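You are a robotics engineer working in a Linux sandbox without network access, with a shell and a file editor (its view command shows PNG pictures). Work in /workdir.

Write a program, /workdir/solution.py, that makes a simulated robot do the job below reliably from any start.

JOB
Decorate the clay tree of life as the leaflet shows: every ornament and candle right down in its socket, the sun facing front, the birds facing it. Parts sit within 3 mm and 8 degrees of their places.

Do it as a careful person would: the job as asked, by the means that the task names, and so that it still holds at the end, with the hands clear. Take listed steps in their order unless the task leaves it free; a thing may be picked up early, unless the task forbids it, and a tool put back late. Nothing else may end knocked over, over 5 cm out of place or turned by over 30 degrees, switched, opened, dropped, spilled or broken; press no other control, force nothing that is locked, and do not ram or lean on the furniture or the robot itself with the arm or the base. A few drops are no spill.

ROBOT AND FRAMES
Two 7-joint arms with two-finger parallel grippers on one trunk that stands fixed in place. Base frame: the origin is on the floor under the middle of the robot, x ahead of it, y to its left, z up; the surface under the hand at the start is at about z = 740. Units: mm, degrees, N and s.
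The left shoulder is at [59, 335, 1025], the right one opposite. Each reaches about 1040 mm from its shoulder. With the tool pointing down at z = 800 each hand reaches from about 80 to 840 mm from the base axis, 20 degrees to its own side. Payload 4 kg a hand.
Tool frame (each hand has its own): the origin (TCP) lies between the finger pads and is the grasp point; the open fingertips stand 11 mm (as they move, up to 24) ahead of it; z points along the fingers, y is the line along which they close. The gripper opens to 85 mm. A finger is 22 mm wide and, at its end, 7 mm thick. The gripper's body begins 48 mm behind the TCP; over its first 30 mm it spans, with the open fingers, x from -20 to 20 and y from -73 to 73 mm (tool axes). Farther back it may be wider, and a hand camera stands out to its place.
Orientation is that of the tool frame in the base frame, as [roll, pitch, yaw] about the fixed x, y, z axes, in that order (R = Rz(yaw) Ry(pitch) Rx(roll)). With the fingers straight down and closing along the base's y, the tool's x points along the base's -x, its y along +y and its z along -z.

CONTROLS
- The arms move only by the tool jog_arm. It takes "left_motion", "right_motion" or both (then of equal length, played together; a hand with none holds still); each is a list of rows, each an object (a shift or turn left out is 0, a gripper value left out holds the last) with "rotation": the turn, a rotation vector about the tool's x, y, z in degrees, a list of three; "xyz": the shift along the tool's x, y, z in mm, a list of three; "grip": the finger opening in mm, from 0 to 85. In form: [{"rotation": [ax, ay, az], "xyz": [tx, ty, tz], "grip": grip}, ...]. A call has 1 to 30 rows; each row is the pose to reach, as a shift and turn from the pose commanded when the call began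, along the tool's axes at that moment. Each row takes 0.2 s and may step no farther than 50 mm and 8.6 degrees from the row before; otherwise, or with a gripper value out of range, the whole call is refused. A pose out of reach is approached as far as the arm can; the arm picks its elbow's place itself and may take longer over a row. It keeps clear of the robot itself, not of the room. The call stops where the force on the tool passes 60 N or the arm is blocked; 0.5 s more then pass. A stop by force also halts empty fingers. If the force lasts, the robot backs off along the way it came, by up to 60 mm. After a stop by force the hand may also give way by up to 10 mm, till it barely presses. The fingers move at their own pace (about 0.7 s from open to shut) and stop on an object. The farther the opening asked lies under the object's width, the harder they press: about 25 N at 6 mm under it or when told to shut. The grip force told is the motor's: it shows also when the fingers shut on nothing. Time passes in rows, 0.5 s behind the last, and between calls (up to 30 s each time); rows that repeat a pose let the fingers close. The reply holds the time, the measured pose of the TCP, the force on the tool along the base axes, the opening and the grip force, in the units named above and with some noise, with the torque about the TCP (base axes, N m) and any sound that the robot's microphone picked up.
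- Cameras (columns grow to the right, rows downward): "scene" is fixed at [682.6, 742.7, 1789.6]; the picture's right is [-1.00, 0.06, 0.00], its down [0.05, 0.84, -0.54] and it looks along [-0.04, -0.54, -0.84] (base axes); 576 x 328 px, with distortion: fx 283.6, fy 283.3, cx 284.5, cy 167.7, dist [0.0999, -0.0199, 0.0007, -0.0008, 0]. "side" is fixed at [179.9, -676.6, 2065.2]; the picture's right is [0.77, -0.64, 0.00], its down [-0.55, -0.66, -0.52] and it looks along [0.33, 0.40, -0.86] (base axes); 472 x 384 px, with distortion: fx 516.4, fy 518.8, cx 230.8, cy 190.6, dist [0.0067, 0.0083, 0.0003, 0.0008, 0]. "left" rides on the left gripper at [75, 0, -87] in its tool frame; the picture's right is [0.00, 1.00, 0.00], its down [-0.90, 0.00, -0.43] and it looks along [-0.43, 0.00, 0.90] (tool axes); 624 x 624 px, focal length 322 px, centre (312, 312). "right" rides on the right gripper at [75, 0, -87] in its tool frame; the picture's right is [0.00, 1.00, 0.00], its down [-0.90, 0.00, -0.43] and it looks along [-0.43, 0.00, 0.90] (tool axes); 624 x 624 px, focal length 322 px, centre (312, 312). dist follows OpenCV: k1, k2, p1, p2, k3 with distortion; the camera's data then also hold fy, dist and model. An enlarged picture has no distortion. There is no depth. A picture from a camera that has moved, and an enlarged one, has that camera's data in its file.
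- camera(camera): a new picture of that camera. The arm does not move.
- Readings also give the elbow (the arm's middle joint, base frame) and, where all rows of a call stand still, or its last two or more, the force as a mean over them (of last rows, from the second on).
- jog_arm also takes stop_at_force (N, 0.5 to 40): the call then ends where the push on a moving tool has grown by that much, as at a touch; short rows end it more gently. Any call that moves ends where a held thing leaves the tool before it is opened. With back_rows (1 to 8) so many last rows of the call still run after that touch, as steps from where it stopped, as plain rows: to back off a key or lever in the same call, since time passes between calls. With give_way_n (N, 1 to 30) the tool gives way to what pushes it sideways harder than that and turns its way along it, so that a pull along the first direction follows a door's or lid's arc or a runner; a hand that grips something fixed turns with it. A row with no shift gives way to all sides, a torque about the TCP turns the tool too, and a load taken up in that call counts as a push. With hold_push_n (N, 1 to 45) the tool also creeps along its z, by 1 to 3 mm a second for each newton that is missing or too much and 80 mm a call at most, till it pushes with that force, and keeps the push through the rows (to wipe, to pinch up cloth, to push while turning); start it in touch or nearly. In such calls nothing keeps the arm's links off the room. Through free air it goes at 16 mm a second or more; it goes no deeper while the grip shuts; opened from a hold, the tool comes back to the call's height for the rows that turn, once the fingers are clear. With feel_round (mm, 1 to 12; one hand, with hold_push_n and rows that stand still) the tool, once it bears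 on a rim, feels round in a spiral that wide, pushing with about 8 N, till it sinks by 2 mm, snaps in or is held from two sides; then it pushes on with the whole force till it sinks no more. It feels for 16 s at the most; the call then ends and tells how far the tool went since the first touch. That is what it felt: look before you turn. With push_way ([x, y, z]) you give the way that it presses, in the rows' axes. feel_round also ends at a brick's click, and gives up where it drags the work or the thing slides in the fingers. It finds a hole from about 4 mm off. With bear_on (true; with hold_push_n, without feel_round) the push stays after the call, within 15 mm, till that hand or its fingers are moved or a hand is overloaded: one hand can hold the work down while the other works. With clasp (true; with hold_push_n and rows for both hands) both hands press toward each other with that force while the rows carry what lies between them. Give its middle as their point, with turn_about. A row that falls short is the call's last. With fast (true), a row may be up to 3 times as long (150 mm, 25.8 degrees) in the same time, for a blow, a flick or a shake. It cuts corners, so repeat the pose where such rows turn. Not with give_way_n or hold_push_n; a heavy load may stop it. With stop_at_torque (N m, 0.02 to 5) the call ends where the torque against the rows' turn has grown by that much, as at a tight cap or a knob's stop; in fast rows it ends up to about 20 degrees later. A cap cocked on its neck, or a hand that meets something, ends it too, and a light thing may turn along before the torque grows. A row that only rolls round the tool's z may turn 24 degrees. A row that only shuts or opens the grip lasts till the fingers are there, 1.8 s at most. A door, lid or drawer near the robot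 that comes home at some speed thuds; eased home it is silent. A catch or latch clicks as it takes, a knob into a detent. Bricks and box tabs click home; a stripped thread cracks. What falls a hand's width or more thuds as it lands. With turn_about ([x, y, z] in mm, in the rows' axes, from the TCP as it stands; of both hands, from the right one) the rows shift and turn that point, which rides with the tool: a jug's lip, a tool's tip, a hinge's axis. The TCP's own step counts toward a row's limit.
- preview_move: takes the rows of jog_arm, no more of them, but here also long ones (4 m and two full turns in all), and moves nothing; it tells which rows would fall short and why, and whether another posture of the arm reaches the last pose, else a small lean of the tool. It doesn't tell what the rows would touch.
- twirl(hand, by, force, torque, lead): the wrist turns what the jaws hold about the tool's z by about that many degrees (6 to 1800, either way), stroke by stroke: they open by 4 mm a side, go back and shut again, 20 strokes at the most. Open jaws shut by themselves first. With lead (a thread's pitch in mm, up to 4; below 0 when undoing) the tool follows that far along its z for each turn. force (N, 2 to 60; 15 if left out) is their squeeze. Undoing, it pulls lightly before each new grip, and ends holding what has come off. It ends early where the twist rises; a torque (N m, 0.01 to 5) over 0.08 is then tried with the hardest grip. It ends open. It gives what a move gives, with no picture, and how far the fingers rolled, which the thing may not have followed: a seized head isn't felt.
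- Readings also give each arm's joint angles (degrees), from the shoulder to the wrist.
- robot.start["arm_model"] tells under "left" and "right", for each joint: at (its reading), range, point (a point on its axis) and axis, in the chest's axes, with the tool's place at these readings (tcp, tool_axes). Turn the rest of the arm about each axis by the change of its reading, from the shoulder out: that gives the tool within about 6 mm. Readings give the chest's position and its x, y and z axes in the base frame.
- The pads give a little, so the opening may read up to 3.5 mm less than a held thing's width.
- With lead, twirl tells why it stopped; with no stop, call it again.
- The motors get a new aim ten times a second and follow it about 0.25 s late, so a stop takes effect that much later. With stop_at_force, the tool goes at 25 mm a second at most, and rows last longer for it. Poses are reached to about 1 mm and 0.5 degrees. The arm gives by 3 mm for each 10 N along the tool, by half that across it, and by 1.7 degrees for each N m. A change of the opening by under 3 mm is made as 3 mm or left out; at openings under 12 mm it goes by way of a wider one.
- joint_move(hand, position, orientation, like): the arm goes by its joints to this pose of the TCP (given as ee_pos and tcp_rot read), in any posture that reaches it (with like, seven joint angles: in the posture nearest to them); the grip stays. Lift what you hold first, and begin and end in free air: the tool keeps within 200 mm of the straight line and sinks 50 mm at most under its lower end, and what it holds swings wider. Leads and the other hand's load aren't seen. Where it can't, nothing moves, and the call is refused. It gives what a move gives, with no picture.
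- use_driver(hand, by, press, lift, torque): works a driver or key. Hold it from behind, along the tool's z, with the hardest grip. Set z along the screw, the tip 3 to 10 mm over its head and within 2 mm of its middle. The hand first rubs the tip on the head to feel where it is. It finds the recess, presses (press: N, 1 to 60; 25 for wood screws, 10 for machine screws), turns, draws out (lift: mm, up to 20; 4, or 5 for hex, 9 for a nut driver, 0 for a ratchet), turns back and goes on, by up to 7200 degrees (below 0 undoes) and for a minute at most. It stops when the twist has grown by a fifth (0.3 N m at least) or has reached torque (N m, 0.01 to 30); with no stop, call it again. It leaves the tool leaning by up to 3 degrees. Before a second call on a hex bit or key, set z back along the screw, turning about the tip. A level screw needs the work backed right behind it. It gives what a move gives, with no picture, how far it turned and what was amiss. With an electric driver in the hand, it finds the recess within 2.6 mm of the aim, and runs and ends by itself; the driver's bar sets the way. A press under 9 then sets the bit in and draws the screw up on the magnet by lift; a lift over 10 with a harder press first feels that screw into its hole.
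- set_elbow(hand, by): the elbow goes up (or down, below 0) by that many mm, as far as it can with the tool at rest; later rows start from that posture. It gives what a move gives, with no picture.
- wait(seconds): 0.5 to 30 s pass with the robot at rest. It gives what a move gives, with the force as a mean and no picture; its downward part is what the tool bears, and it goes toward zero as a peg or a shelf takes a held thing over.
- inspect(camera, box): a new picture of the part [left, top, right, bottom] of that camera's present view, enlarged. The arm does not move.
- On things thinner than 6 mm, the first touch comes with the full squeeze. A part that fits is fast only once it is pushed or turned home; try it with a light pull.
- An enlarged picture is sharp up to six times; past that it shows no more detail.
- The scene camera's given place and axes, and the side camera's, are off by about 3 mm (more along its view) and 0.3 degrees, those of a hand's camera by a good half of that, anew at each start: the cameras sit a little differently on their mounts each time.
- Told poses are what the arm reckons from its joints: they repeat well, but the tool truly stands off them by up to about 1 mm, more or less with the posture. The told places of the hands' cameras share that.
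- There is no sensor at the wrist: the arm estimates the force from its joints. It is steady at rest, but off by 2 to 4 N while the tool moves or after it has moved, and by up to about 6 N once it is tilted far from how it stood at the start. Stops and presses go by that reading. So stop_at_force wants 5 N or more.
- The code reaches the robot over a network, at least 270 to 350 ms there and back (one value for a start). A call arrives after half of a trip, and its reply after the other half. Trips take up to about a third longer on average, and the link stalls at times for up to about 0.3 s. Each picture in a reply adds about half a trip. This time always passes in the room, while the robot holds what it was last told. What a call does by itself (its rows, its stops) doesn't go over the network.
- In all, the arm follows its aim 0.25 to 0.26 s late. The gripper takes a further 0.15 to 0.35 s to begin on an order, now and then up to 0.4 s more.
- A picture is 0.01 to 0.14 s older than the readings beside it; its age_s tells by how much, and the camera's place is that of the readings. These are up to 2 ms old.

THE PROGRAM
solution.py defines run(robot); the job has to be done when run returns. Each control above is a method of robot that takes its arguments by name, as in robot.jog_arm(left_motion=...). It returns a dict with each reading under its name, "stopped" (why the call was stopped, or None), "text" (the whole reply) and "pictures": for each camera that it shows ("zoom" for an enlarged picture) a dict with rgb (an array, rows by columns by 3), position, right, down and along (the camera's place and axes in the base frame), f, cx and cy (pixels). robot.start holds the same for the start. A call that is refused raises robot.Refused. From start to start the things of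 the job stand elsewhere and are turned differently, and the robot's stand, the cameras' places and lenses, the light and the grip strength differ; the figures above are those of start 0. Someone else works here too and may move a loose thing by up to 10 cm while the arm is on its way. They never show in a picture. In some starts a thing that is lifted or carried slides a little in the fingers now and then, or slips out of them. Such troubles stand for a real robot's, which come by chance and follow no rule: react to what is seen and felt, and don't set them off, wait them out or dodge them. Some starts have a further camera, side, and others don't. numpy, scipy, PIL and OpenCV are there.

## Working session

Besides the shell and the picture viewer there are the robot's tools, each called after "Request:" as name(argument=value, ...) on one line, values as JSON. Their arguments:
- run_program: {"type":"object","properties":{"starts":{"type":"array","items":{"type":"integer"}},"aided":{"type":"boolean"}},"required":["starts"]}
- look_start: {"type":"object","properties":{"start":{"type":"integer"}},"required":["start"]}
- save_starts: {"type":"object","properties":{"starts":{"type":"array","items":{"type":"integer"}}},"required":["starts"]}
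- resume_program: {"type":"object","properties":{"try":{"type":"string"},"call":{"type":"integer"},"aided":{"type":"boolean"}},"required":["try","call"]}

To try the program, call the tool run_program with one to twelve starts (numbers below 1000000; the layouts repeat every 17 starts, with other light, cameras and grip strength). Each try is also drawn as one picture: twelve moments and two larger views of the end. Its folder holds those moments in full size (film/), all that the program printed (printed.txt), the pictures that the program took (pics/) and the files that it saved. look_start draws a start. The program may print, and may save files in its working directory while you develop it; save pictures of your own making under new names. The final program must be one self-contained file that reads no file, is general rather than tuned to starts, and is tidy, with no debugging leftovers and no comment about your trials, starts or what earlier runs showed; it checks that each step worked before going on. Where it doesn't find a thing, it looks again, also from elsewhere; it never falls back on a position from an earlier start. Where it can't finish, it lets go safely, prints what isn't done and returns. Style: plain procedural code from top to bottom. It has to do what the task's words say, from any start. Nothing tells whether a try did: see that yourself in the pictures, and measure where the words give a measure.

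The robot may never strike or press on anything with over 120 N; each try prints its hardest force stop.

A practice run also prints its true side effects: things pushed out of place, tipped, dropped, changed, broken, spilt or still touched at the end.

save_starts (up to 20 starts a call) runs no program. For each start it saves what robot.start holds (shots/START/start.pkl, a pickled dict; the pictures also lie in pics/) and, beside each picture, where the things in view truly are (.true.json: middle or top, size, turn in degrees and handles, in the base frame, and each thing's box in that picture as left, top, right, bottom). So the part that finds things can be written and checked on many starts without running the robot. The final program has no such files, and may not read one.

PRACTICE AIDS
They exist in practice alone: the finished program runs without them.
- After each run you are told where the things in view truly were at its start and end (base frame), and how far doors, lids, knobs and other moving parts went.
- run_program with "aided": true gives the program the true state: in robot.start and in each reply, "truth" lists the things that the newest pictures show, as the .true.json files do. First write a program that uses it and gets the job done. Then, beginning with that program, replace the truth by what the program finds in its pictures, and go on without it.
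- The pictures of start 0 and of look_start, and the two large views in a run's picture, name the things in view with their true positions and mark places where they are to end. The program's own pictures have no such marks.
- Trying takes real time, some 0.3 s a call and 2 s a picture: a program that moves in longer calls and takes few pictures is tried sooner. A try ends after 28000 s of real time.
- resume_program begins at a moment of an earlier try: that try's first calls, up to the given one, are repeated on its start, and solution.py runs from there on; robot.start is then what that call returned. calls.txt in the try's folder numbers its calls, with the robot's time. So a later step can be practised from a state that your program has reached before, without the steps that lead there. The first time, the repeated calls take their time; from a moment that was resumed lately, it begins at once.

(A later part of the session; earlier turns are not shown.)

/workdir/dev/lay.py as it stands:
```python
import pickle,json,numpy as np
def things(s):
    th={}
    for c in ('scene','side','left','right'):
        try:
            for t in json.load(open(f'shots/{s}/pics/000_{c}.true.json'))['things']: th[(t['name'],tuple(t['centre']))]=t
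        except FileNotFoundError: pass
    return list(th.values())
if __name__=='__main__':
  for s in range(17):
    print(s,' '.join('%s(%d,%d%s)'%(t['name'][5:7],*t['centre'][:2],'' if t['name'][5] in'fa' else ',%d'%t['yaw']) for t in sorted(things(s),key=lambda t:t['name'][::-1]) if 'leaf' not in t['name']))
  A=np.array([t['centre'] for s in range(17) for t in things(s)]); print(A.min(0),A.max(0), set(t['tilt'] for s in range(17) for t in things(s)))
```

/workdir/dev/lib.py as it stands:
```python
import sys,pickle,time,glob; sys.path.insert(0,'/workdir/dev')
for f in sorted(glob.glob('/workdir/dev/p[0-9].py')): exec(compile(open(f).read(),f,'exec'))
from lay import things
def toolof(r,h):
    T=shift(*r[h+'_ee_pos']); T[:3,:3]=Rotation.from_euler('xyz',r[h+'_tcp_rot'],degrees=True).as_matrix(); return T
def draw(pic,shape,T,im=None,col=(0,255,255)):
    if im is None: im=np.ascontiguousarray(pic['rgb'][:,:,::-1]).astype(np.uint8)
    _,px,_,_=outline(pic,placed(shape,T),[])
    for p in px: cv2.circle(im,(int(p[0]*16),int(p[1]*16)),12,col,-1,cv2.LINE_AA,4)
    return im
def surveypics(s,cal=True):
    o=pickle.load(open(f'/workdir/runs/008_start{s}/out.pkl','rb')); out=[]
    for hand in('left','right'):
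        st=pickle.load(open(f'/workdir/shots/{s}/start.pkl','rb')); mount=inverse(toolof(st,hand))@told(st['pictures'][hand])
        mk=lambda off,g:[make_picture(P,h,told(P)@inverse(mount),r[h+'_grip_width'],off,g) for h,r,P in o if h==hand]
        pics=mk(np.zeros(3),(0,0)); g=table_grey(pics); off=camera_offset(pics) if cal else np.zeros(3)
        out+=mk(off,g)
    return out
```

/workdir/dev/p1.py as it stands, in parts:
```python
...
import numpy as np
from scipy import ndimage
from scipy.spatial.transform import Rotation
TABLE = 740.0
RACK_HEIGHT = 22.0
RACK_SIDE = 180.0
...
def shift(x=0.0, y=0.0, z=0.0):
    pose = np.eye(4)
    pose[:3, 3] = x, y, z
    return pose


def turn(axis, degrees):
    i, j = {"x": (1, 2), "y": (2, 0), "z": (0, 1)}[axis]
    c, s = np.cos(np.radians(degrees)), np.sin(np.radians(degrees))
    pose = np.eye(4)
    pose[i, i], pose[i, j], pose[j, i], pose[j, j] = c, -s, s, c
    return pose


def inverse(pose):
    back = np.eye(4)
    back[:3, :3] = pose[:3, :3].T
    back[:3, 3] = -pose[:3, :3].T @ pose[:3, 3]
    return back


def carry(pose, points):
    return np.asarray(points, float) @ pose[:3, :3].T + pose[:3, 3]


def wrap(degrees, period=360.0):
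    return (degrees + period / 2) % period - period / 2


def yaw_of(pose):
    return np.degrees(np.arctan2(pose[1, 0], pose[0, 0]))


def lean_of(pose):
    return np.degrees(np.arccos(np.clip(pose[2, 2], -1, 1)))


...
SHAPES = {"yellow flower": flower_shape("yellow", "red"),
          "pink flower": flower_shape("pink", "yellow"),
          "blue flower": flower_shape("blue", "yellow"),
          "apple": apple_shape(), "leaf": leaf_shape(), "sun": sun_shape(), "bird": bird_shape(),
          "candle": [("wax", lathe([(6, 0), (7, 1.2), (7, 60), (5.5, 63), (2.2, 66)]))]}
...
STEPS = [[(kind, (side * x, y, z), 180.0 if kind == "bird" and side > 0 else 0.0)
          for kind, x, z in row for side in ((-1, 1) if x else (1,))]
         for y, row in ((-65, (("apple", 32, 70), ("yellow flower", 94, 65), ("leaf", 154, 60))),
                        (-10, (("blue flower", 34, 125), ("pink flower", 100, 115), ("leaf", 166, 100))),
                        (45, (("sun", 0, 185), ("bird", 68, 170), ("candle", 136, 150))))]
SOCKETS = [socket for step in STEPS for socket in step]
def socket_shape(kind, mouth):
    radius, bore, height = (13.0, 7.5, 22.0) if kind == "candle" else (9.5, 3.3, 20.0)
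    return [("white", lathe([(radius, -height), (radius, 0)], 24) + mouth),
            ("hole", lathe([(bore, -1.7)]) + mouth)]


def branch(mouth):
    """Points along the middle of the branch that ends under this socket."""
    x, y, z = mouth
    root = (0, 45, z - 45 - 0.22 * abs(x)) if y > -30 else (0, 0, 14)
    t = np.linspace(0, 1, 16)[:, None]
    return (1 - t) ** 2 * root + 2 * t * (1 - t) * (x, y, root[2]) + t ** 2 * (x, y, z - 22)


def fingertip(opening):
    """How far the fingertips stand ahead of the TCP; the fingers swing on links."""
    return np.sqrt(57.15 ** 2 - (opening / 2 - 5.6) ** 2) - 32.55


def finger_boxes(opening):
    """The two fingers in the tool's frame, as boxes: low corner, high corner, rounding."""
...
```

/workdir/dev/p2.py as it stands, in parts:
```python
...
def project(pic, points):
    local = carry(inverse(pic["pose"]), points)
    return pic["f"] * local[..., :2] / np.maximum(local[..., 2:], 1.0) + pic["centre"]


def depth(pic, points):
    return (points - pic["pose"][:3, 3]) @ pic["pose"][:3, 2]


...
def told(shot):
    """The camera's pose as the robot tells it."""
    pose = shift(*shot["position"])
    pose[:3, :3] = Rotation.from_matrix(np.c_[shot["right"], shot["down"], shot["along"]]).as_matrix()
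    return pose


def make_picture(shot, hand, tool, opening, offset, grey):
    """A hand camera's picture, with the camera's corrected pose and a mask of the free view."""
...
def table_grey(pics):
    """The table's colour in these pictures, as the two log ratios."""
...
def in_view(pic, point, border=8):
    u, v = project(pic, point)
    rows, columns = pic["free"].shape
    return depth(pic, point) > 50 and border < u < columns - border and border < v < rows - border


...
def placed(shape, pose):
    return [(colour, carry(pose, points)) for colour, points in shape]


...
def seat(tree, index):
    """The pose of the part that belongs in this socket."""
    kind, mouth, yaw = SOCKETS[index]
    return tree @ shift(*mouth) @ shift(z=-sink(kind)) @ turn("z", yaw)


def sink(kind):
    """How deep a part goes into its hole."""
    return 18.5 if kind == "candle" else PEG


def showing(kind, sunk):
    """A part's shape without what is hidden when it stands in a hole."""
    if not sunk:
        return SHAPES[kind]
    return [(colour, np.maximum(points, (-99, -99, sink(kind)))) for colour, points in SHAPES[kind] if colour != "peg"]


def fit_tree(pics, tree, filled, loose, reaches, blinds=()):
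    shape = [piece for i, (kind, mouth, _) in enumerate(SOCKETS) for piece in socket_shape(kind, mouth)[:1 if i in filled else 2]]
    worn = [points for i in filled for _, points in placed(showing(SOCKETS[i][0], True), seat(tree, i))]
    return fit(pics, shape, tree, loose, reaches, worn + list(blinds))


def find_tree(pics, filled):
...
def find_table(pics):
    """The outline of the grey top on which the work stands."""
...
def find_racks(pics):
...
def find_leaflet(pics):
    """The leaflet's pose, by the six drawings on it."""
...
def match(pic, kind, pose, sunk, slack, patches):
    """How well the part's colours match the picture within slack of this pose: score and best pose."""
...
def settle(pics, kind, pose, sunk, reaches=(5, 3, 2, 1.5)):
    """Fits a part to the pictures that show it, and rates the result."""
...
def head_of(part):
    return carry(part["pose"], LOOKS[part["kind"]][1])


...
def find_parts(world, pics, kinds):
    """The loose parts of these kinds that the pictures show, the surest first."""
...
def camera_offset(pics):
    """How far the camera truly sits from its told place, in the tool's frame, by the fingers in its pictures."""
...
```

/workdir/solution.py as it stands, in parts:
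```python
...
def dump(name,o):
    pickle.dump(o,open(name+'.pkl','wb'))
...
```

```bash
cd /workdir; cat > dev/p3.py <<'E'
# ---------------------------------------------------------------- room for the hand
# A hand's station is the x, y and z of its TCP, the heading of its fingers (which counts
# whole turns), their tilt from the vertical toward that heading, and their roll.

SIDES = {"left": 1, "right": -1}
FINGERS_DOWN = np.diag([-1.0, 1.0, -1.0, 1.0])
WRIST, UPPER_ARM, FOREARM = 309.0, 420.5, 314.5
STRETCH = 716.0
HAND_BOXES = [((-20, -42, -95), (20, 42, -50), 3.0), ((-20, -20, -160), (20, 20, -110), 21.0),
              ((-18, -18, -330), (18, 18, -180), 35.0), ((35, -16, -125), (103, 16, -80), 4.0),
              ((35, -48, -190), (86, 48, -130), 4.0), ((-56, -22, -128), (-30, 22, -80), 4.0)]


def pose_of(station):
    return shift(*station[:3]) @ turn("z", station[3]) @ turn("y", -station[4]) @ turn("x", station[5]) @ FINGERS_DOWN


def station_of(pose, near):
    level = pose @ FINGERS_DOWN
    tilt, roll = np.degrees([np.arcsin(np.clip(level[2, 0], -1, 1)), np.arctan2(level[2, 1], level[2, 2])])
    return np.array([*pose[:3, 3], near + wrap(yaw_of(level) - near), tilt, roll])


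def wrist_of(world, hand, pose):
    """The way from the shoulder to the wrist, and its bearing."""
    way = pose[:3, 3] - WRIST * pose[:3, 2] - world["shoulder"][hand]
    return way, np.degrees(np.arctan2(way[1], way[0]))


def natural(world, hand, pose):
    """The station for this pose, with the heading that lies within the wrist's one turn."""
    return station_of(pose, wrist_of(world, hand, pose)[1] + SIDES[hand] * 172)


def raised(station, by):
    return station + (0, 0, by, 0, 0, 0)


def backed(station, by):
    return np.r_[station[:3] - by * pose_of(station)[:3, 2], station[3:]]


def spare_reach(world, hand, station):
    """How far the arm is from the nearest of its limits; 3 mm count as a degree."""
    pose = pose_of(station)
    way, bearing = wrist_of(world, hand, pose)
    length = np.linalg.norm(way)
    slope = np.arcsin(way[2] / length) - np.arccos(np.clip((FOREARM ** 2 + length ** 2 - UPPER_ARM ** 2) / (2 * FOREARM * length), -1, 1))
    forearm = np.r_[np.cos(slope) * way[:2] / np.linalg.norm(way[:2]), np.sin(slope)]
    bend = np.degrees(np.arccos(np.clip(forearm @ pose[:3, 2], -1, 1)))
    twist = SIDES[hand] * (station[3] - bearing)
    return min(STRETCH - length, np.linalg.norm(way[:2]) - 270, 3 * min(112 - bend, bend - 18, twist - 2, 342 - twist))


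def within_reach(world, hand, station):
    """The station, drawn toward the shoulder as far as the arm's length requires."""
    way, _ = wrist_of(world, hand, pose_of(station))
    over = np.linalg.norm(way[:2]) - np.sqrt(max(STRETCH ** 2 - way[2] ** 2, 0))
    return station - np.r_[max(over, 0) * way[:2] / np.linalg.norm(way[:2]), 0, 0, 0, 0]


def cloud(shape, radius=1.0):
    """Points that fill a shape, each with a radius."""
    points = np.vstack([(t * piece[:, None] + (1 - t) * piece[::3]).reshape(-1, 3)
                        for _, piece in shape for t in (1, 0.75, 0.5, 0.25)])
    points = points[np.argsort(-np.linalg.norm(points - points.mean(0), axis=1))]
    points = points[np.unique(np.floor(points / 5), axis=0, return_index=True)[1]]
    return np.c_[points, np.full(len(points), radius)]


def grid(xs, ys, zs, radius):
    return np.array([(x, y, z, radius) for x in xs for y in ys for z in zs], float)


def tree_cloud():
    foot = grid(np.arange(-108, 109, 9), np.arange(-81, 82, 9), [0], 8)
    out = np.hypot(foot[:, 0] / 104, foot[:, 1] / 74)
    foot[:, 2] = 16 - 13 * out
    return np.vstack([foot[out < 1], grid([0], [45], np.arange(15, 150, 8), 19)]
                     + [np.c_[branch(mouth), np.full(16, 11)] for _, mouth, _ in SOCKETS]
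                     + [cloud(socket_shape(kind, mouth)[:1]) for kind, mouth, _ in SOCKETS])


def leaflet_cloud():
    sheet = grid([0], np.linspace(-0.5, 0.5, 36) * LEAFLET_SIZE[0], np.linspace(0, 1, 26) * LEAFLET_SIZE[1], 7)
    return np.c_[carry(LEAFLET_LEAN, sheet[:, :3]), sheet[:, 3]]


CLOUDS = {kind: cloud(shape) for kind, shape in SHAPES.items()}
CLOUDS.update(tree=tree_cloud(), leaflet=leaflet_cloud(),
              rack=grid(*[np.linspace(3 - RACK_SIDE / 2, RACK_SIDE / 2 - 3, 25)] * 2, [RACK_HEIGHT - 4], 3))


def obstacles(world, without=None):
    """Everything on the table as points with a radius, but for this part."""
    things = ([("tree", world["tree"]), ("leaflet", world["leaflet"])] + [("rack", rack) for rack in world["racks"]]
              + [(part["kind"], part["pose"]) for part in world["parts"] if part is not without]
              + [(SOCKETS[i][0], seat(world["tree"], i)) for i in world["filled"]])
    return np.vstack([np.c_[carry(pose, CLOUDS[name][:, :3]), CLOUDS[name][:, 3]] for name, pose in things if pose is not None]
                     + [np.zeros((0, 4))])


def hand_shape(opening, load=None):
    """The hand as the middles, half sizes and roundings of its boxes; load is a held part and its pose there."""
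    boxes = finger_boxes(opening) + HAND_BOXES
    if load:
        kind, held = load
        girth = np.abs(CLOUDS[kind][:, :2]).max() + 1
        boxes = boxes + [(point, point, radius) for z, radius in ((3, 4), (10, 4), (18, 8), (38, girth), (56, 9))
                         for point in [carry(held, (0, 0, z))]]
    low, high, rounding = (np.array(column, float) for column in zip(*boxes))
    return (low + high) / 2, (high - low) / 2, rounding


def clearance(things, shape, station):
    """The least gap between the hand at this station and the table or a thing on it."""
    middles, halves, rounding = shape
    pose = pose_of(station)
    gap = (carry(pose, middles)[:, 2] - halves @ np.abs(pose[2, :3]) - rounding).min() - TABLE + 2
    local = (things[:, :3] - pose[:3, 3]) @ pose[:3, :3]
    near = (np.abs(local[:, 0] - 25) < 115) & (np.abs(local[:, 1]) < 105) & (local[:, 2] < 100)
    if near.any():
        outside = np.maximum(np.abs(local[near, None] - middles) - halves, 0)
        gap = min(gap, (np.sqrt(np.einsum("ijk,ijk->ij", outside, outside)) - rounding - things[near, 3:]).min())
    return min(gap, 30.0)


def between(start, goal, step=30.0, swing=7.0):
    """Evenly spaced stations after the start, up to the goal."""
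    change = goal - start
    count = int(np.ceil(max(np.linalg.norm(change[:3]) / step, np.abs(change[3:]).sum() / swing, 1)))
    return [start + change * (i + 1) / count for i in range(count)]


def routes(world, hand, start, goal, shape, things):
    """Ways through free air from the start to the goal, the lowest first."""
    ends = [(end, clearance(things, shape, end), spare_reach(world, hand, end)) for end in (start, goal)]
    least_reach = min(-8, *(reach - 8 for _, _, reach in ends))

    def free(station):
        wanted = min(14, *(gap - 1 + 0.2 * np.linalg.norm(station[:3] - end[:3]) for end, gap, _ in ends))
        return spare_reach(world, hand, station) > least_reach and clearance(things, shape, station) > wanted

    low, high = sorted((start[2], goal[2]))
    for height in [None] + [h for h in high + np.array([0, 30, 60, 100, 150, 210, 280]) if h < max(1150, high + 1)]:
        for steep, inward in ((0, 0), (0, 110), (1, 0), (1, 110), (1, 220)) if height else ((0, 0),):
            corners = [start, goal]
            if height:
                first, last = (np.r_[end[:2], height, end[3], end[4] * (1 - steep), 0] for end in (start, goal))
                corners = [start, first, (first + last) / 2 - (inward, 0, 0, 0, 0, 0), last, goal]
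            path = [s for a, b in zip(corners, corners[1:]) for s in between(a, b, 15, 3.5)]
            path = [within_reach(world, hand, s) for s in path[:-1]] + [goal]
            if all(free(station) for station in path[::-4]) and all(free(station) for station in path):
                yield path


def paced(start, path, step, swing=7.5):
    """The path as rows that start and end gently."""
    path = np.array([start] + path)
    changes = np.diff(path, axis=0)
    lengths = np.maximum(np.linalg.norm(changes[:, :3], axis=1) / step, np.abs(changes[:, 3:]).sum(1) / swing)
    marks = np.r_[0, np.cumsum(lengths + 1e-9)]
    count = int(np.ceil(marks[-1])) + 3
    speeds = np.minimum(np.minimum(np.arange(1, count + 1), np.arange(count, 0, -1)), 4)
    times = np.cumsum(speeds) / speeds.sum() * marks[-1]
    return list(np.array([np.interp(times, marks, column) for column in path.T]).T)


# ---------------------------------------------------------------- choosing a grip

# For each part: the height at which it is held, and the ways round that the fingers can
# take it, as their headings in its frame, its width there, and what speaks against it.
FLOWER_GRIPS = (38.0, ((range(30, 360, 60), 33.5, 0), (range(0, 360, 60), 36.5, 4)))
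GRIPS = {"yellow flower": FLOWER_GRIPS, "pink flower": FLOWER_GRIPS, "blue flower": FLOWER_GRIPS,
         "apple": (35.4, ((range(0, 360, 20), 28.5, 0),)),
         "leaf": (40.0, (((0, 180), 7.0, 0), ((90, 270), 24.0, 12))),
         "sun": (43.0, (((0, 180), 12.0, 0), ((90, 270), 44.0, 12))),
         "bird": (34.0, (((0, 180), 20.5, 0),)),
         "candle": (50.0, ((range(0, 360, 20), 14.0, 0),))}
# The tilt against the peg and its cost: tilted forward, the hand's camera sees peg and hole.
TILTS = ((22, 0), (32, 0.5), (13, 2.5), (45, 3), (58, 6), (3, 8), (70, 10))
FINGER_ROOM = 14.0
LOOK_BACK = 70.0
HOVER = 6.0


def grips(kind):
    """Every grip on such a part: the tool's pose in its frame, the width and the cost."""
    height, ways_round = GRIPS[kind]
    return [(shift(z=height) @ turn("z", heading) @ turn("y", -tilt) @ FINGERS_DOWN @ shift(z=over - fingertip(width)),
             width, against + tilt_cost + shallow)
            for headings, width, against in ways_round for heading in headings for tilt, tilt_cost in TILTS
            for over, shallow in ((10, 0), (4.5, 5))]


def rate_station(world, hand, station, width, things):
    """The cost of taking or leaving a part here; infinite where the hand has no room or reach."""
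    if abs(station[5]) > 25 or abs(station[4]) > 72:
        return np.inf
    visits = [station, raised(station, 26), backed(station, LOOK_BACK), backed(station, 25)]
    reach = min(spare_reach(world, hand, visit) for visit in visits[:3])
    if reach < 0:
        return np.inf
    shape, gap = hand_shape(width + FINGER_ROOM), 30.0
    for visit in visits:
        gap = min(gap, clearance(things, shape, visit))
        if gap < 2.5:
            return np.inf
    return 0.6 * max(12 - gap, 0) + 0.08 * max(30 - reach, 0) + 0.2 * abs(station[5])


def ways(world, part, goals):
    """The ways to take a part and set it at one of these poses, the best first."""
    things, rated, found = obstacles(world, part), {}, []

    def rate(hand, pose, width):
        key = (hand, width, np.round(pose * 50).astype(int).tobytes())
        if key not in rated:
            station = natural(world, hand, pose)
            rated[key] = station, rate_station(world, hand, station, width, things)
        return rated[key]

    for hand in SIDES:
        for grip, width, cost in grips(part["kind"]):
            pick, pick_cost = rate(hand, part["pose"] @ grip, width)
            for goal in goals if pick_cost < np.inf else ():
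                place, place_cost = rate(hand, goal @ grip, width)
                if place_cost < np.inf:
                    found.append({"part": part, "hand": hand, "grip": grip, "width": width, "goal": goal, "pick": pick,
                                  "place": place, "cost": cost + pick_cost + place_cost + 0.012 * abs(place[3] - pick[3])})
    return sorted(found, key=lambda way: way["cost"])


def turns_of(kind, pose):
    """The poses that come to the same for such a part."""
    return [pose @ turn("z", yaw) for yaw in range(0, 360, LOOKS[kind][2] or 20)]


E
cat > dev/p4.py <<'E'
# ---------------------------------------------------------------- moving and looking

def note_reply(world, reply):
    world["now"] = reply
    for hand in SIDES:
        world["tool"][hand] = shift(*reply[hand + "_ee_pos"])
        world["tool"][hand][:3, :3] = Rotation.from_euler("xyz", reply[hand + "_tcp_rot"], degrees=True).as_matrix()


def where(world, hand):
    """The hand's present station; its wrist joints tell the heading's whole turns."""
    joints, tool = world["now"][hand + "_joint angles"], world["tool"][hand]
    return station_of(tool, wrist_of(world, hand, tool)[1] + SIDES[hand] * (180 - joints[4] - joints[6]))


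def opening_of(world, hand):
    return world["now"][hand + "_grip_width"]


def rows_for(world, hand, stations):
    moves = [inverse(world["tool"][hand]) @ pose_of(station) for station in stations]
    return [{"xyz": move[:3, 3].tolist(), "rotation": Rotation.from_matrix(move[:3, :3]).as_rotvec(degrees=True).tolist()}
            for move in moves]


def in_reach(world, hand, stations):
    """Asks the robot whether the hand can go through these stations."""
    stations = stations[::-int(np.ceil(len(stations) / 28))][::-1]
    try:
        return "fall short" not in world["robot"].preview_move(**{hand + "_motion": rows_for(world, hand, stations)})["text"]
    except world["robot"].Refused:
        return False


def drive(world, hand, stations, grip=None, **options):
    """Goes through the stations, one a row; tells whether the hand got there."""
    for first in range(0, len(stations), 22):
        batch = stations[first:first + 22]
        rows = rows_for(world, hand, batch)
        if grip is not None:
            rows[0]["grip"] = float(grip)
        try:
            note_reply(world, world["robot"].jog_arm(**{hand + "_motion": rows}, **options))
        except world["robot"].Refused:
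            return False
        if world["now"]["stopped"] or np.linalg.norm(world["tool"][hand][:3, 3] - batch[-1][:3]) > 5:
            return False
    return True


def straight(world, hand, goal, step=14.0, **options):
    start = where(world, hand)
    return drive(world, hand, paced(start, [goal], step), **options)


def set_fingers(world, hand, opening):
    note_reply(world, world["robot"].jog_arm(**{hand + "_motion": [{"grip": float(np.clip(opening, 0, 85))}]}))


def travel(world, hand, goal, opening=None, load=None):
    """Takes the hand to a station by a way that is clear of everything; tells whether it got there."""
    start = where(world, hand)
    shape = hand_shape(max(opening or 0, opening_of(world, hand)), load)
    for _, path in zip(range(6), routes(world, hand, start, goal, shape, obstacles(world))):
        if in_reach(world, hand, path):
            return drive(world, hand, paced(start, path, 30 if load else 42), opening)
    return False


def outlook(world, hand, x, y, z, heading=0, tilt=10):
    """A station to look from; the heading is taken against the arm's bearing."""
    bearing = np.degrees(np.arctan2(*((x, y) - world["shoulder"][hand][:2])[::-1]))
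    return within_reach(world, hand, np.array([x, y, z, bearing + SIDES[hand] * (12 + heading), tilt, 0.0]))


def park(world, hand):
    goal = outlook(world, hand, 410, SIDES[hand] * 470, 1070)
    if np.abs(where(world, hand) - goal).max() < 5 or travel(world, hand, goal):
        return True
    here = where(world, hand)
    straight(world, hand, within_reach(world, hand, raised(here, 1070 - here[2])), 30)
    return straight(world, hand, goal, 30)


def picture(world, hand, point=None, half=None):
    """A picture from the hand: wide, or enlarged to half mm on each side of a point."""
    lens, tool = world["lens"][hand], world["tool"][hand]
    size = 2 * lens["centre"].min()
    middle, reach = lens["centre"] - (0, 0.135 * size), 0.365 * size
    if point is not None:
        view = dict(lens, pose=tool @ lens["mount"])
        reach = np.clip(lens["f"] * half / max(depth(view, point), 50), size / 12, size / 2)
        middle = np.clip(project(view, point), reach, size - reach)
    corner = np.maximum(middle - reach, 0).astype(int)
    shot = world["robot"].inspect(camera=hand, box=np.r_[corner, corner + int(2 * reach)].tolist())["pictures"]["zoom"]
    world["tool"][hand] = told(shot) @ inverse(lens["mount"])
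    return make_picture(shot, hand, world["tool"][hand], opening_of(world, hand), lens["offset"], lens["grey"])


def calibrate(world, hand, pics):
    """Learns from the first pictures how the camera sits and how it sees the table's grey."""
    lens = world["lens"][hand]
    lens["grey"], lens["offset"] = table_grey(pics), camera_offset(pics)
    for pic in pics:
        pic.update(pose=shift(*(pic["tool"][:3, :3] @ lens["offset"])) @ pic["pose"], grey=lens["grey"], maps={})


def tour(world, outlooks):
    """Wide pictures from each hand in turn, from these places on its side."""
    pics = []
    for hand, side in SIDES.items():
        park(world, hand)
    for hand, side in SIDES.items():
        set_fingers(world, hand, 85)
        own = [picture(world, hand)]
        for x, y, *rest in outlooks:
            if travel(world, hand, outlook(world, hand, x, side * y, *rest)):
                own.append(picture(world, hand))
        park(world, hand)
        if not world["lens"][hand]["grey"].any():
            calibrate(world, hand, own)
        pics += own
    return pics


def check_seat(pics, tree, index):
    """The part in this socket as the pictures show it, and whether it sits as it should."""
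    kind, goal = SOCKETS[index][0], seat(tree, index)
    pics = [pic for pic in pics if in_view(pic, carry(goal, LOOKS[kind][1]))]
    pics = sorted(pics, key=lambda pic: depth(pic, goal[:3, 3]))[:4]
    best = None
    for up in (0, 5, 10, 16):
        pose, support = fit(pics, showing(kind, True), shift(z=up) @ goal, (0.5, 0.5, 4, 1.5, 1.5, 12), (4, 3, 2, 1.2), pivot=(0, 0, 12))
        score = (support + max([match(pic, kind, pose, True, 1, {})[0] for pic in pics] + [0])) / 2
        if best is None or score > best["score"] + 0.05:
            best = {"kind": kind, "pose": pose, "sunk": True, "score": score}
        if best["score"] > 0.7:
            break
    if best["score"] < 0.45:
        return None, False
    off = inverse(goal) @ best["pose"]
    return best, off[2, 3] < 2.2 and lean_of(off) < 6.5 and abs(wrap(yaw_of(off), LOOKS[kind][2] or 1)) < 6


def wanted(world):
    """The kinds of the empty sockets, one entry for each."""
    return [kind for i, (kind, _, _) in enumerate(SOCKETS) if i not in world["filled"]]


def survey(world):
    """Looks over the whole table and finds everything anew; where a thing is missing, also from elsewhere."""
    pics = []
    for outlooks in (((640, 400, 1050), (640, 130, 1050), (420, 140, 1070)),
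                     ((560, 620, 1050, 20), (740, 300, 1040, 0, 25), (600, 250, 1050, 250), (600, 40, 1060, 150, 0))):
        pics += tour(world, outlooks)
        tree, support = find_tree(pics, world["filled"])
        if support < 0.5:
            continue
        leaflet, score = find_leaflet(pics)
        world.update(tree=tree, table=find_table(pics), racks=find_racks(pics), leaflet=leaflet if score > 0.3 else None)
        seats = {i: check_seat(pics, tree, i) for i in world["visited"]}
        world["filled"] = {i for i, (part, good) in seats.items() if good}
        kinds = wanted(world)
        parts = [part for part, good in seats.values() if part and not good]
        parts += find_parts(world, pics, [kind for kind in SHAPES if kinds.count(kind) > sum(part["kind"] == kind for part in parts)])
        world["parts"] = [part for i, part in enumerate(parts)
                          if sum(other["kind"] == part["kind"] for other in parts[:i]) < kinds.count(part["kind"])]
        if len(world["parts"]) == len(kinds):
            break


# ---------------------------------------------------------------- taking and setting a part

def look_at_part(world, hand, part):
    """The part as it stands now, from a close picture; None if it is not where it was."""
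    kind = part["kind"]
    pic = picture(world, hand, head_of(part), 55)
    _, pose = match(pic, kind, part["pose"], part["sunk"], 10, {})
    seen = settle([pic], kind, pose, part["sunk"], (4, 3, 2, 1.2, 0.8))
    return seen if seen["score"] > 0.6 else None


def take(world, way):
    """Picks the part up; gives its pose in the hand, or None."""
    hand, part, width = way["hand"], way["part"], way["width"]
    if not travel(world, hand, backed(way["pick"], LOOK_BACK), width + FINGER_ROOM):
        return None
    seen = look_at_part(world, hand, part)
    if seen is None:
        return None
    part.update(seen)
    pick = station_of(part["pose"] @ way["grip"], way["pick"][3])
    if clearance(obstacles(world, part), hand_shape(width + FINGER_ROOM), pick) < 1:
        return None
    if drive(world, hand, paced(where(world, hand), [backed(pick, 45), pick], 12)):
        set_fingers(world, hand, width - 9)
        if abs(opening_of(world, hand) - width + 0.5) < 3:
            held = inverse(world["tool"][hand]) @ part["pose"]
            held[1, 3] -= carry(held, (0, 0, GRIPS[part["kind"]][0]))[1]
            world["parts"] = [other for other in world["parts"] if other is not part]
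            if straight(world, hand, raised(where(world, hand), 26), 6):
                return held
    let_go(world, hand, width)
    return None


def holding(world, hand, width):
    return abs(opening_of(world, hand) - width) < 4.5


def let_go(world, hand, width):
    set_fingers(world, hand, width + FINGER_ROOM)
    straight(world, hand, backed(where(world, hand), LOOK_BACK))


def look_in_hand(pic, kind, held):
    """The part's pose in the hand, which may have slid there; None if it is not in the picture."""
    tool, pivot = pic["tool"], (0, 0, GRIPS[kind][0])

    def attempt(start, loose, reaches):
        pose, support = fit([pic], SHAPES[kind], tool @ start, loose, reaches, axes=tool[:3, :3], pivot=pivot)
        return inverse(tool) @ pose, support

    best, support = attempt(held, (1.5, 0.6, 0.8, 1.5, 2, 2), (2.5, 1.5, 1, 0.6))
    if support < 0.75:
        middle = carry(held, pivot)
        for pitch in (0, -12, 12, -25, 25):
            for sag in (0, 4, 9):
                start = shift(*(middle - sag * tool[2, :3])) @ turn("y", pitch) @ shift(*-middle) @ held
                pose, share = attempt(start, (4, 0.8, 4, 3, 10, 4), (4, 3, 2, 1.2, 0.8, 0.6))
                if share > support + 0.05:
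                    best, support = pose, share
    return best if support > 0.45 else None


def look_at_tree(world, pic, kind, held):
    """Brings the tree's pose up to date; tells whether it is where it was."""
    blinds = [points for _, points in placed(SHAPES[kind], pic["tool"] @ held)]
    tree, support = fit_tree([pic], world["tree"], world["filled"], (2, 2, 0.7, 0.1, 0.1, 0.3), (4, 2.5, 1.5, 1), blinds)
    if support > 0.5:
        world["tree"] = tree
    return support > 0.5


def lower_into_hole(world, hand, height, kind):
    """Feels the peg into its hole from this height over the mouth; tells whether it went in."""
    start = where(world, hand)
    entry = between(start, raised(start, 2 - height), 2.0) + between(raised(start, 2 - height), raised(start, -height - 6), 0.7)
    if not drive(world, hand, entry, stop_at_force=6):
        return False
    here = where(world, hand)
    drive(world, hand, between(here, raised(here, start[2] - height - sink(kind) + 1 - here[2]), 1.5), stop_at_force=6)
    return True


def set_in_socket(world, way, held, index):
    """Carries the held part to its socket and sets it in; tells whether it sits there."""
    hand, kind, width = way["hand"], way["part"]["kind"], way["width"]
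    goal = inverse(world["tree"]) @ way["goal"]

    def over(height):
        return station_of(shift(z=sink(kind) + height) @ world["tree"] @ goal @ inverse(held), way["place"][3])

    if travel(world, hand, within_reach(world, hand, over(45)), load=(kind, held)):
        pic = picture(world, hand)
        if look_at_tree(world, pic, kind, held) and straight(world, hand, over(HOVER + 6), 10):
            for _ in range(4):
                pic = picture(world, hand, carry(world["tool"][hand] @ held, (0, 0, 12)), 52)
                held = look_in_hand(pic, kind, held)
                if held is None or not look_at_tree(world, pic, kind, held):
                    break
                if not straight(world, hand, over(HOVER), 4) or not holding(world, hand, width):
                    break
                if lower_into_hole(world, hand, HOVER, kind):
                    world["visited"].add(index)
                    let_go(world, hand, width)
                    pic = picture(world, hand, carry(seat(world["tree"], index), (0, 0, 25)), 60)
                    return check_seat([pic], world["tree"], index)[1]
                straight(world, hand, raised(where(world, hand), 5), 3)
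    return False


def fill(world, index):
    """Takes a part to this socket; tells whether it sits there."""
    kind = SOCKETS[index][0]
    parts = [part for part in world["parts"] if part["kind"] == kind]
    empty = [i for i, socket in enumerate(SOCKETS) if socket[0] == kind and i not in world["filled"]]
    apart = [[np.sum((head_of(part) - seat(world["tree"], i)[:3, 3]) ** 2) for i in empty] for part in parts]
    own = [k for k, i in zip(*optimize.linear_sum_assignment(apart)) if empty[i] == index]
    options = [dict(way, cost=way["cost"] + 8 * (k not in own)) for k, part in enumerate(parts)
               for way in ways(world, part, turns_of(kind, seat(world["tree"], index)))]
    if not options:
        return False
    way = min(options, key=lambda way: way["cost"])
    park(world, next(hand for hand in SIDES if hand != way["hand"]))
    held = take(world, way)
    return held is not None and set_in_socket(world, way, held, index)


def run(robot):
    world = {"robot": robot, "tool": {}, "lens": {}, "shoulder": {}, "tree": None, "table": None, "leaflet": None,
             "racks": [], "parts": [], "filled": set(), "visited": set()}
    note_reply(world, robot.start)
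    for hand in SIDES:
        shot = robot.start["pictures"][hand]
        world["shoulder"][hand] = np.add(robot.start["chest position"], robot.start["arm_model"][hand]["point"][1])
        world["lens"][hand] = {"mount": inverse(world["tool"][hand]) @ told(shot), "f": shot["f"], "offset": np.zeros(3),
                               "centre": np.array([shot["cx"], shot["cy"]]), "grey": np.zeros(2)}
    survey(world)
    first = 0
    for number, step in enumerate(STEPS):
        row = sorted(range(first, first + len(step)), key=lambda i: seat(world["tree"], i)[1, 3] * (-1) ** (number + 1))
        first += len(step)
        for index in row:
            if not fill(world, index):
                print("failed", index)
                return
            world["filled"].add(index)
    for hand in SIDES:
        park(world, hand)
E
sed -i 's/^from scipy import ndimage/from scipy import ndimage, optimize/' dev/p1.py
cat > dev/foot.py <<'E'


# ======== dev logging
import time as _t, pickle as _pk, traceback as _tb
_log=open('log.txt','w'); _n=[0]; _W={}
def _L(*a):
    print(*a,file=_log); _log.flush()
def _f(x):
    if isinstance(x,np.ndarray):
        if x.shape==(4,4): return 'T(%.1f %.1f %.1f y%.1f l%.1f)'%(*x[:3,3],yaw_of(x),lean_of(x))
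        return '['+' '.join('%.1f'%v for v in x.ravel()[:8])+']'
    if isinstance(x,(float,np.floating)): return '%.2f'%x
    if isinstance(x,dict):
        if 'robot' in x: return ''
        if 'rgb' in x: return 'pic%d'%x.get('n',-1)
        if 'grip' in x: return 'way(%s %s w%.0f c%.1f pick%s place%s)'%(x['hand'],x['part']['kind'],x['width'],x['cost'],_f(x['pick']),_f(x['place']))
        if 'kind' in x: return '%s %s sunk%d sc%.2f'%(x['kind'],_f(x['pose']),x['sunk'],x['score'])
        return '{}'
    if isinstance(x,(list,tuple)): return '('+', '.join(_f(v) for v in x[:4])+(' ..%d'%len(x) if len(x)>4 else '')+')'
    return str(x)
_depth=[0]
def _wrap(name,pre=False):
    if name not in globals(): return
    f=globals()[name]
    def g(*a,**k):
        if pre: _L(' '*_depth[0]+'>',name,*map(_f,a))
        _depth[0]+=1
        try: r=f(*a,**k)
        finally: _depth[0]-=1
        _L(' '*_depth[0]+name,*([] if pre else map(_f,a)),'->',_f(r))
        if name=='survey':
            w=a[0]; _L('  tree',_f(w['tree']),'racks',_f(w['racks']),'leaflet',_f(w['leaflet']),'filled',w['filled'],[ (h,_f(l['offset'])) for h,l in w['lens'].items()])
            for p in w['parts']: _L('   ',_f(p))
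            _pk.dump({k:v for k,v in w.items() if k not in('robot','now')},open('world%d.pkl'%_n[0],'wb'))
        return r
    globals()[name]=g
for _x in 'survey fill take set_in_socket set_in_hole set_down move_aside deliver search'.split(): _wrap(_x,True)
for _x in 'look_at_part look_in_hand look_at_tree look_at_rack lower_into_hole check_seat travel'.split(): _wrap(_x)
_fit=fit
def fit(pics,shape,pose,loose,reaches,*a,**k):
    r=_fit(pics,shape,pose,loose,reaches,*a,**k)
    import sys
    who=sys._getframe(1).f_code.co_name
    if who in('attempt','fit_tree') and len(pics)==1: _L(' '*_depth[0]+'  fit',who,'d',_f(r[0][:3,3]-pose[:3,3]),'rot',_f(Rotation.from_matrix(r[0][:3,:3]@pose[:3,:3].T).as_rotvec(degrees=True)),'sup %.2f'%r[1])
    return r
_picture=picture
def picture(world,*a):
    p=_picture(world,*a); p['n']=_n[0]; _n[0]+=1
    _pk.dump({k:(v.astype(np.uint8) if k in('rgb','free') else v) for k,v in p.items() if k!='maps'}|{'world':{k:v for k,v in world.items() if k not in('robot','now')},'truth':_W.get('truth')},open('p%03d.pkl'%p['n'],'wb'))
    return p
class _R:
    def __init__(s,r): s.r=r; s.start=r.start; s.Refused=r.Refused; s.c=0
    def __getattr__(s,n):
        def g(**k):
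            s.c+=1
            try: r=getattr(s.r,n)(**k)
            except s.Refused as e: _L('   !! refused',n,str(e)[:300]); raise
            if 'truth' in r: _W['truth']=r['truth']
            if n=='preview_move' and 'short' in r['text']: _L('   !! preview',r['text'][:260])
            if n=='jog_arm':
                h='left' if 'left_motion' in k else 'right'; m=k[h+'_motion']
                if r['stopped'] or 'stop_at_force' in k or 'xyz' not in m[0] or 'sound' in r['text'] or 'short' in r['text']:
                    _L(' '*_depth[0]+'  #%d t%.0f jog'%(s.c,r['t']),len(m),_f(np.array(r[h+'_ee_pos'])),'F',_f(np.array(r[h+'_contact_force'])),'w',r[h+'_grip_width'],'gf',r[h+'_grip_force'],r['stopped'] or '',*[l for l in r['text'].split('\n') if 'sound' in l or 'short' in l])
            return r
        return g
_run=run
def run(robot):
    t=_t.process_time()
    try: _run(_R(robot))
    except Exception: _L(_tb.format_exc()); print(_tb.format_exc()[-600:])
    _L('cpu',round(_t.process_time()-t))
E
cat > dev/build.sh <<'E'
cd /workdir; cat dev/p[0-9].py > solution.py; [ "$1" = final ] || cat dev/foot.py >> solution.py; python3 -c "import solution"
E
cat > dev/t4.py <<'E'
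from lib import *
np.set_printoptions(suppress=True,precision=0)
for s in map(int,sys.argv[1:]):
    w=pickle.load(open(f'dev/w{s}.pkl','rb')); w.update(filled=set(),shoulder={'left':np.array([59,335,1025.]),'right':np.array([59,-335,1025.])})
    print(s,w['tree'][:2,3],round(yaw_of(w['tree']))); out=[]; t0=time.time()
    for index,(kind,_,_) in enumerate(SOCKETS):
        world=w
        parts = [part for part in world["parts"] if part["kind"] == kind]
        empty = [i for i, socket in enumerate(SOCKETS) if socket[0] == kind and i not in world["filled"]]
        apart = [[np.sum((head_of(part) - seat(world["tree"], i)[:3, 3]) ** 2) for i in empty] for part in parts]
        own = [k for k, i in zip(*optimize.linear_sum_assignment(apart)) if empty[i] == index]
        options = [dict(way, cost=way["cost"] + 8 * (k not in own)) for k, part in enumerate(parts) for way in ways(world, part, turns_of(kind, seat(world["tree"], index)))]
        if options:
            y=min(options,key=lambda y:y['cost']); part=y['part']
            w['parts']=[p for p in w['parts'] if p is not part]
            held=inverse(y['grip'])
            r=next(routes(w,y['hand'],raised(y['pick'],26),within_reach(w,y['hand'],raised(y['place'],61)),hand_shape(y['width'],(kind,held)),obstacles(w)),None)
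            out.append('%s:%s c%.0f t%.0f h%s'%(kind[:3],y['hand'][0],y['cost'],y['place'][4],r and round(max(p[2] for p in r))))
        else:
            out.append(kind+' NONE'); part=parts[own[0]]; w['parts']=[p for p in w['parts'] if p is not part]
        w['filled'].add(index)
    print('  ',' | '.join(out),round(time.time()-t0))
E
python3 dev/t4.py 1 3 5 7 9 13
```

```text
1 [657. 142.] 107
   app:l c14 t22 h903 | apple NONE | yel:l c9 t22 h960 | yel:l c2 t22 h930 | lea:l c11 t22 h928 | lea:l c1 t22 h898 | blu:r c3 t22 h960 | blu:l c2 t32 h989 | pin:r c1 t22 h980 | pin:l c1 t22 h951 | lea:r c13 t22 h938 | lea:l c1 t22 h939 | sun:l c3 t22 h1026 | bir:l c14 t22 h1032 | bir:l c5 t22 h1002 | can:r c0 t22 h996 | can:l c0 t22 h996 8
3 [681. -93.] -165
   app:l c5 t22 h905 | apple NONE | yel:l c7 t22 h901 | yel:r c2 t22 h962 | lea:l c12 t32 h903 | lea:l c1 t22 h900 | blu:l c3 t22 h962 | blu:l c1 t32 h961 | pin:l c4 t45 h949 | pin:r c1 t22 h952 | leaf NONE | lea:r c6 t22 h940 | sun NONE | bir:r c17 t22 h1064 | bir:l c9 t32 h1002 | can:l c7 t58 h992 | can:r c0 t22 h997 6
5 [635. 125.] -90
   app:l c1 t22 h904 | app:r c2 t22 h934 | yel:l c2 t22 h901 | yel:r c2 t22 h901 | lea:l c1 t22 h899 | lea:r c2 t22 h899 | blu:r c1 t22 h961 | blue flower NONE | pin:l c0 t22 h951 | pin:r c14 t22 h950 | lea:l c0 t22 h939 | lea:r c1 t22 h939 | sun NONE | bir:l c4 t22 h1003 | bird NONE | can:l c0 t22 h996 | can:r c0 t22 h996 7
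7 [611. -46.] -94
   app:l c0 t22 h904 | apple NONE | yel:r c9 t32 h1000 | yel:r c3 t22 h901 | lea:l c1 t22 h899 | lea:r c0 t22 h899 | blu:l c2 t22 h961 | blu:r c1 t22 h961 | pin:l c0 t22 h951 | pin:r c1 t22 h951 | lea:l c1 t22 h939 | lea:r c1 t22 h939 | sun:l c1 t32 h1026 | bir:l c4 t22 h1003 | bir:r c6 t22 h1003 | can:l c0 t22 h996 | can:r c0 t22 h997 8
9 [535. 124.] -90
   app:l c5 t22 h904 | app:l c0 t22 h904 | yel:l c4 t22 h1001 | yel:r c2 t22 h901 | lea:l c1 t22 h899 | lea:r c1 t22 h899 | blu:r c0 t22 h961 | blue flower NONE | pin:l c1 t22 h951 | pin:l c0 t22 h951 | lea:l c1 t22 h939 | lea:r c1 t22 h939 | sun:l c1 t22 h1027 | bir:l c4 t22 h1003 | bir:r c6 t22 h1003 | can:l c0 t22 h996 | can:r c0 t22 h996 12
13 [617. 128.] -78
   app:l c0 t22 h934 | app:l c0 t22 h904 | yel:r c2 t22 h901 | yel:r c4 t22 h901 | lea:l c1 t22 h899 | lea:r c1 t22 h899 | blu:l c1 t22 h961 | blu:r c1 t32 h960 | pin:l c1 t22 h951 | pin:r c0 t22 h951 | lea:l c1 t22 h939 | lea:r c1 t22 h939 | sun:l c0 t22 h1027 | bir:l c4 t22 h1003 | bird NONE | can:l c0 t22 h996 | can:r c0 t22 h996 10
```

```bash
cd /workdir; sh dev/build.sh
```

```text
(no output)
```

Request:
run_program(starts=[0], aided=true)

```text
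start 0: the program ran to its end; ended at 56 s after 36 calls; force stops 0; side effects: none; picture: runs/009_start0/film.png
truly, at the start (base frame, mm): clay tree middle [651.0, 103.0, 832.0], turned -44.0 degrees; clay apple middle [485.0, 453.0, 764.0], turned -21.0 degrees; clay apple middle [598.0, -143.0, 764.0], turned -3.0 degrees; clay flower middle [584.0, 569.0, 762.0], turned -52.0 degrees; clay flower middle [540.0, -322.0, 762.0], turned 21.0 degrees; clay leaf middle [595.0, 332.0, 776.0], turned -90.0 degrees; clay leaf middle [710.0, -136.0, 776.0], turned -108.0 degrees; clay flower middle [522.0, 353.0, 762.0], turned -91.0 degrees; clay flower middle [748.0, -370.0, 762.0], turned -39.0 degrees; clay flower middle [896.0, 263.0, 762.0], turned -53.0 degrees; clay flower middle [489.0, -243.0, 762.0], turned -51.0 degrees; clay leaf middle [665.0, 400.0, 776.0], turned -90.0 degrees; clay leaf middle [843.0, -180.0, 776.0], turned -108.0 degrees; clay sun middle [735.0, 400.0, 778.0], turned -90.0 degrees; clay bird middle [665.0, 469.0, 773.0], turned -90.0 degrees; clay bird middle [756.0, -222.0, 773.0], turned -108.0 degrees
truly, at the end (base frame, mm): clay tree middle [651.0, 103.0, 832.0], turned -44.0 degrees; clay apple middle [485.0, 453.0, 764.0], turned -21.0 degrees; clay apple middle [598.0, -143.0, 764.0], turned -3.0 degrees; clay flower middle [584.0, 569.0, 762.0], turned -52.0 degrees; clay flower middle [540.0, -322.0, 762.0], turned 21.0 degrees; clay leaf middle [595.0, 332.0, 776.0], turned -90.0 degrees; clay leaf middle [710.0, -136.0, 776.0], turned -108.0 degrees; clay flower middle [522.0, 353.0, 762.0], turned -91.0 degrees; clay flower middle [748.0, -370.0, 762.0], turned -39.0 degrees; clay flower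 middle [896.0, 263.0, 762.0], turned -53.0 degrees; clay flower middle [489.0, -243.0, 762.0], turned -51.0 degrees; clay leaf middle [665.0, 400.0, 776.0], turned -90.0 degrees; clay leaf middle [843.0, -180.0, 776.0], turned -108.0 degrees; clay sun middle [735.0, 400.0, 778.0], turned -90.0 degrees; clay bird middle [665.0, 469.0, 773.0], turned -90.0 degrees; clay bird middle [756.0, -222.0, 773.0], turned -108.0 degrees
failed 4
```

```bash
cd /workdir; cut -c1-230 runs/009_start0/log.txt
```

```text
> survey 
 travel  left [410.0 470.0 1070.0 33.0 10.0 0.0] -> True
 travel  right [410.0 -470.0 1070.0 -33.0 10.0 0.0] -> True
   #5 t8 jog 1 [410.1 470.0 1069.8] F [-1.4 -0.9 -0.5] w 85.2 gf 0.1 
 travel  left [640.0 400.0 1050.0 18.4 10.0 0.0] -> True
 travel  left [640.0 130.0 1050.0 -7.4 10.0 0.0] -> True
 travel  left [420.0 140.0 1070.0 -16.4 10.0 0.0] -> True
 travel  left [410.0 470.0 1070.0 33.0 10.0 0.0] -> True
   #18 t24 jog 1 [409.7 -469.9 1070.3] F [0.8 0.7 1.4] w 85.2 gf 0.1 
 travel  right [640.0 -400.0 1050.0 -18.3 10.0 0.0] -> True
 travel  right [640.0 -130.0 1050.0 7.5 10.0 0.0] -> True
 travel  right [420.0 -140.0 1070.0 16.5 10.0 0.0] -> True
 travel  right [410.0 -470.0 1070.0 -33.0 10.0 0.0] -> True
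survey -> None
  tree T(650.5 102.9 740.5 y-43.4 l0.0) racks (T(662.5 400.2 740.0 y90.2 l0.0), T(753.8 -221.8 740.0 y71.5 l0.0)) leaflet T(918.0 -256.0 740.0 y3.0 l0.0) filled set() [('left', '[-0.3 1.0 -0.1]'), ('right', '[1.4 -0.4 0.4]')]
    pink flower T(488.8 -242.8 740.1 y8.8 l0.2) sunk0 sc0.93
    yellow flower T(540.4 -321.5 739.8 y20.5 l0.2) sunk0 sc0.92
    apple T(598.0 -143.2 739.8 y-4.2 l0.3) sunk0 sc0.91
    apple T(484.1 452.1 740.0 y1.1 l0.0) sunk0 sc0.91
    blue flower T(747.6 -369.3 739.9 y21.0 l0.4) sunk0 sc0.89
    yellow flower T(583.3 568.7 740.0 y7.8 l0.3) sunk0 sc0.89
    blue flower T(521.1 353.1 739.9 y29.6 l0.1) sunk0 sc0.87
    pink flower T(895.5 264.0 740.0 y8.0 l0.4) sunk0 sc0.87
    leaf T(711.1 -135.9 745.9 y70.5 l0.1) sunk1 sc0.85
    leaf T(594.3 332.3 746.2 y85.8 l0.1) sunk1 sc0.84
    sun T(734.8 400.5 745.9 y90.3 l0.1) sunk1 sc0.82
    leaf T(844.1 -180.0 745.8 y69.5 l0.1) sunk1 sc0.82
    leaf T(664.7 400.2 746.0 y90.0 l0.2) sunk1 sc0.77
    candle T(821.2 -244.8 743.4 y-8.3 l0.0) sunk1 sc0.75
    bird T(664.5 468.3 746.0 y-89.8 l0.3) sunk1 sc0.74
    bird T(755.7 -222.5 746.0 y-109.2 l0.2) sunk1 sc0.74
    candle T(707.9 486.2 752.7 y178.1 l96.3) sunk0 sc0.62
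> fill  4
 > take  way(left leaf w7 c2.0 pick[594.8 337.8 799.7 265.8 22.1 -0.0] place[497.8 157.7 838.0 136.6 22.0 -0.0])
   !! preview left hand would fall short: row 19, 20, 21, 22, 23, 24 (row 19: joint 7 at its end (1 is at the shoulder); short by 4.0 mm and 99.0 degrees; another posture of the arm reaches the last pose)
   !! preview left hand would fall short: row 15, 16, 17, 18, 19, 20, 21, 22 (row 15: joint 6, 7 at its end (1 is at the shoulder); short by 4.0 mm and 98.0 degrees; another posture of the arm reaches the last pose)
   !! preview left hand would fall short: row 15, 16, 17, 18, 19, 20, 21, 22 (row 15: joint 6, 7 at its end (1 is at the shoulder); short by 7.0 mm and 93.0 degrees; another posture of the arm reaches the last pose)
   !! preview left hand would fall short: row 15, 16, 17, 18, 19, 20, 21, 22 (row 15: joint 6, 7 at its end (1 is at the shoulder); short by 4.0 mm and 102.0 degrees; another posture of the arm reaches the last pose)
   !! preview left hand would fall short: row 15, 16, 17, 18, 19, 20, 21, 22 (row 15: joint 6, 7 at its end (1 is at the shoulder); short by 8.0 mm and 94.0 degrees; another posture of the arm reaches the last pose)
   !! preview left hand would fall short: row 15, 16, 17, 18, 19, 20, 21, 22, 23 (row 15: joint 6, 7 at its end (1 is at the shoulder); short by 7.0 mm and 100.0 degrees; another posture of the arm reaches the last pose)
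  travel  left [596.8 364.1 864.6 265.8 22.1 -0.0] 21.00 -> False
 take -> None
fill -> False
cpu 15
```

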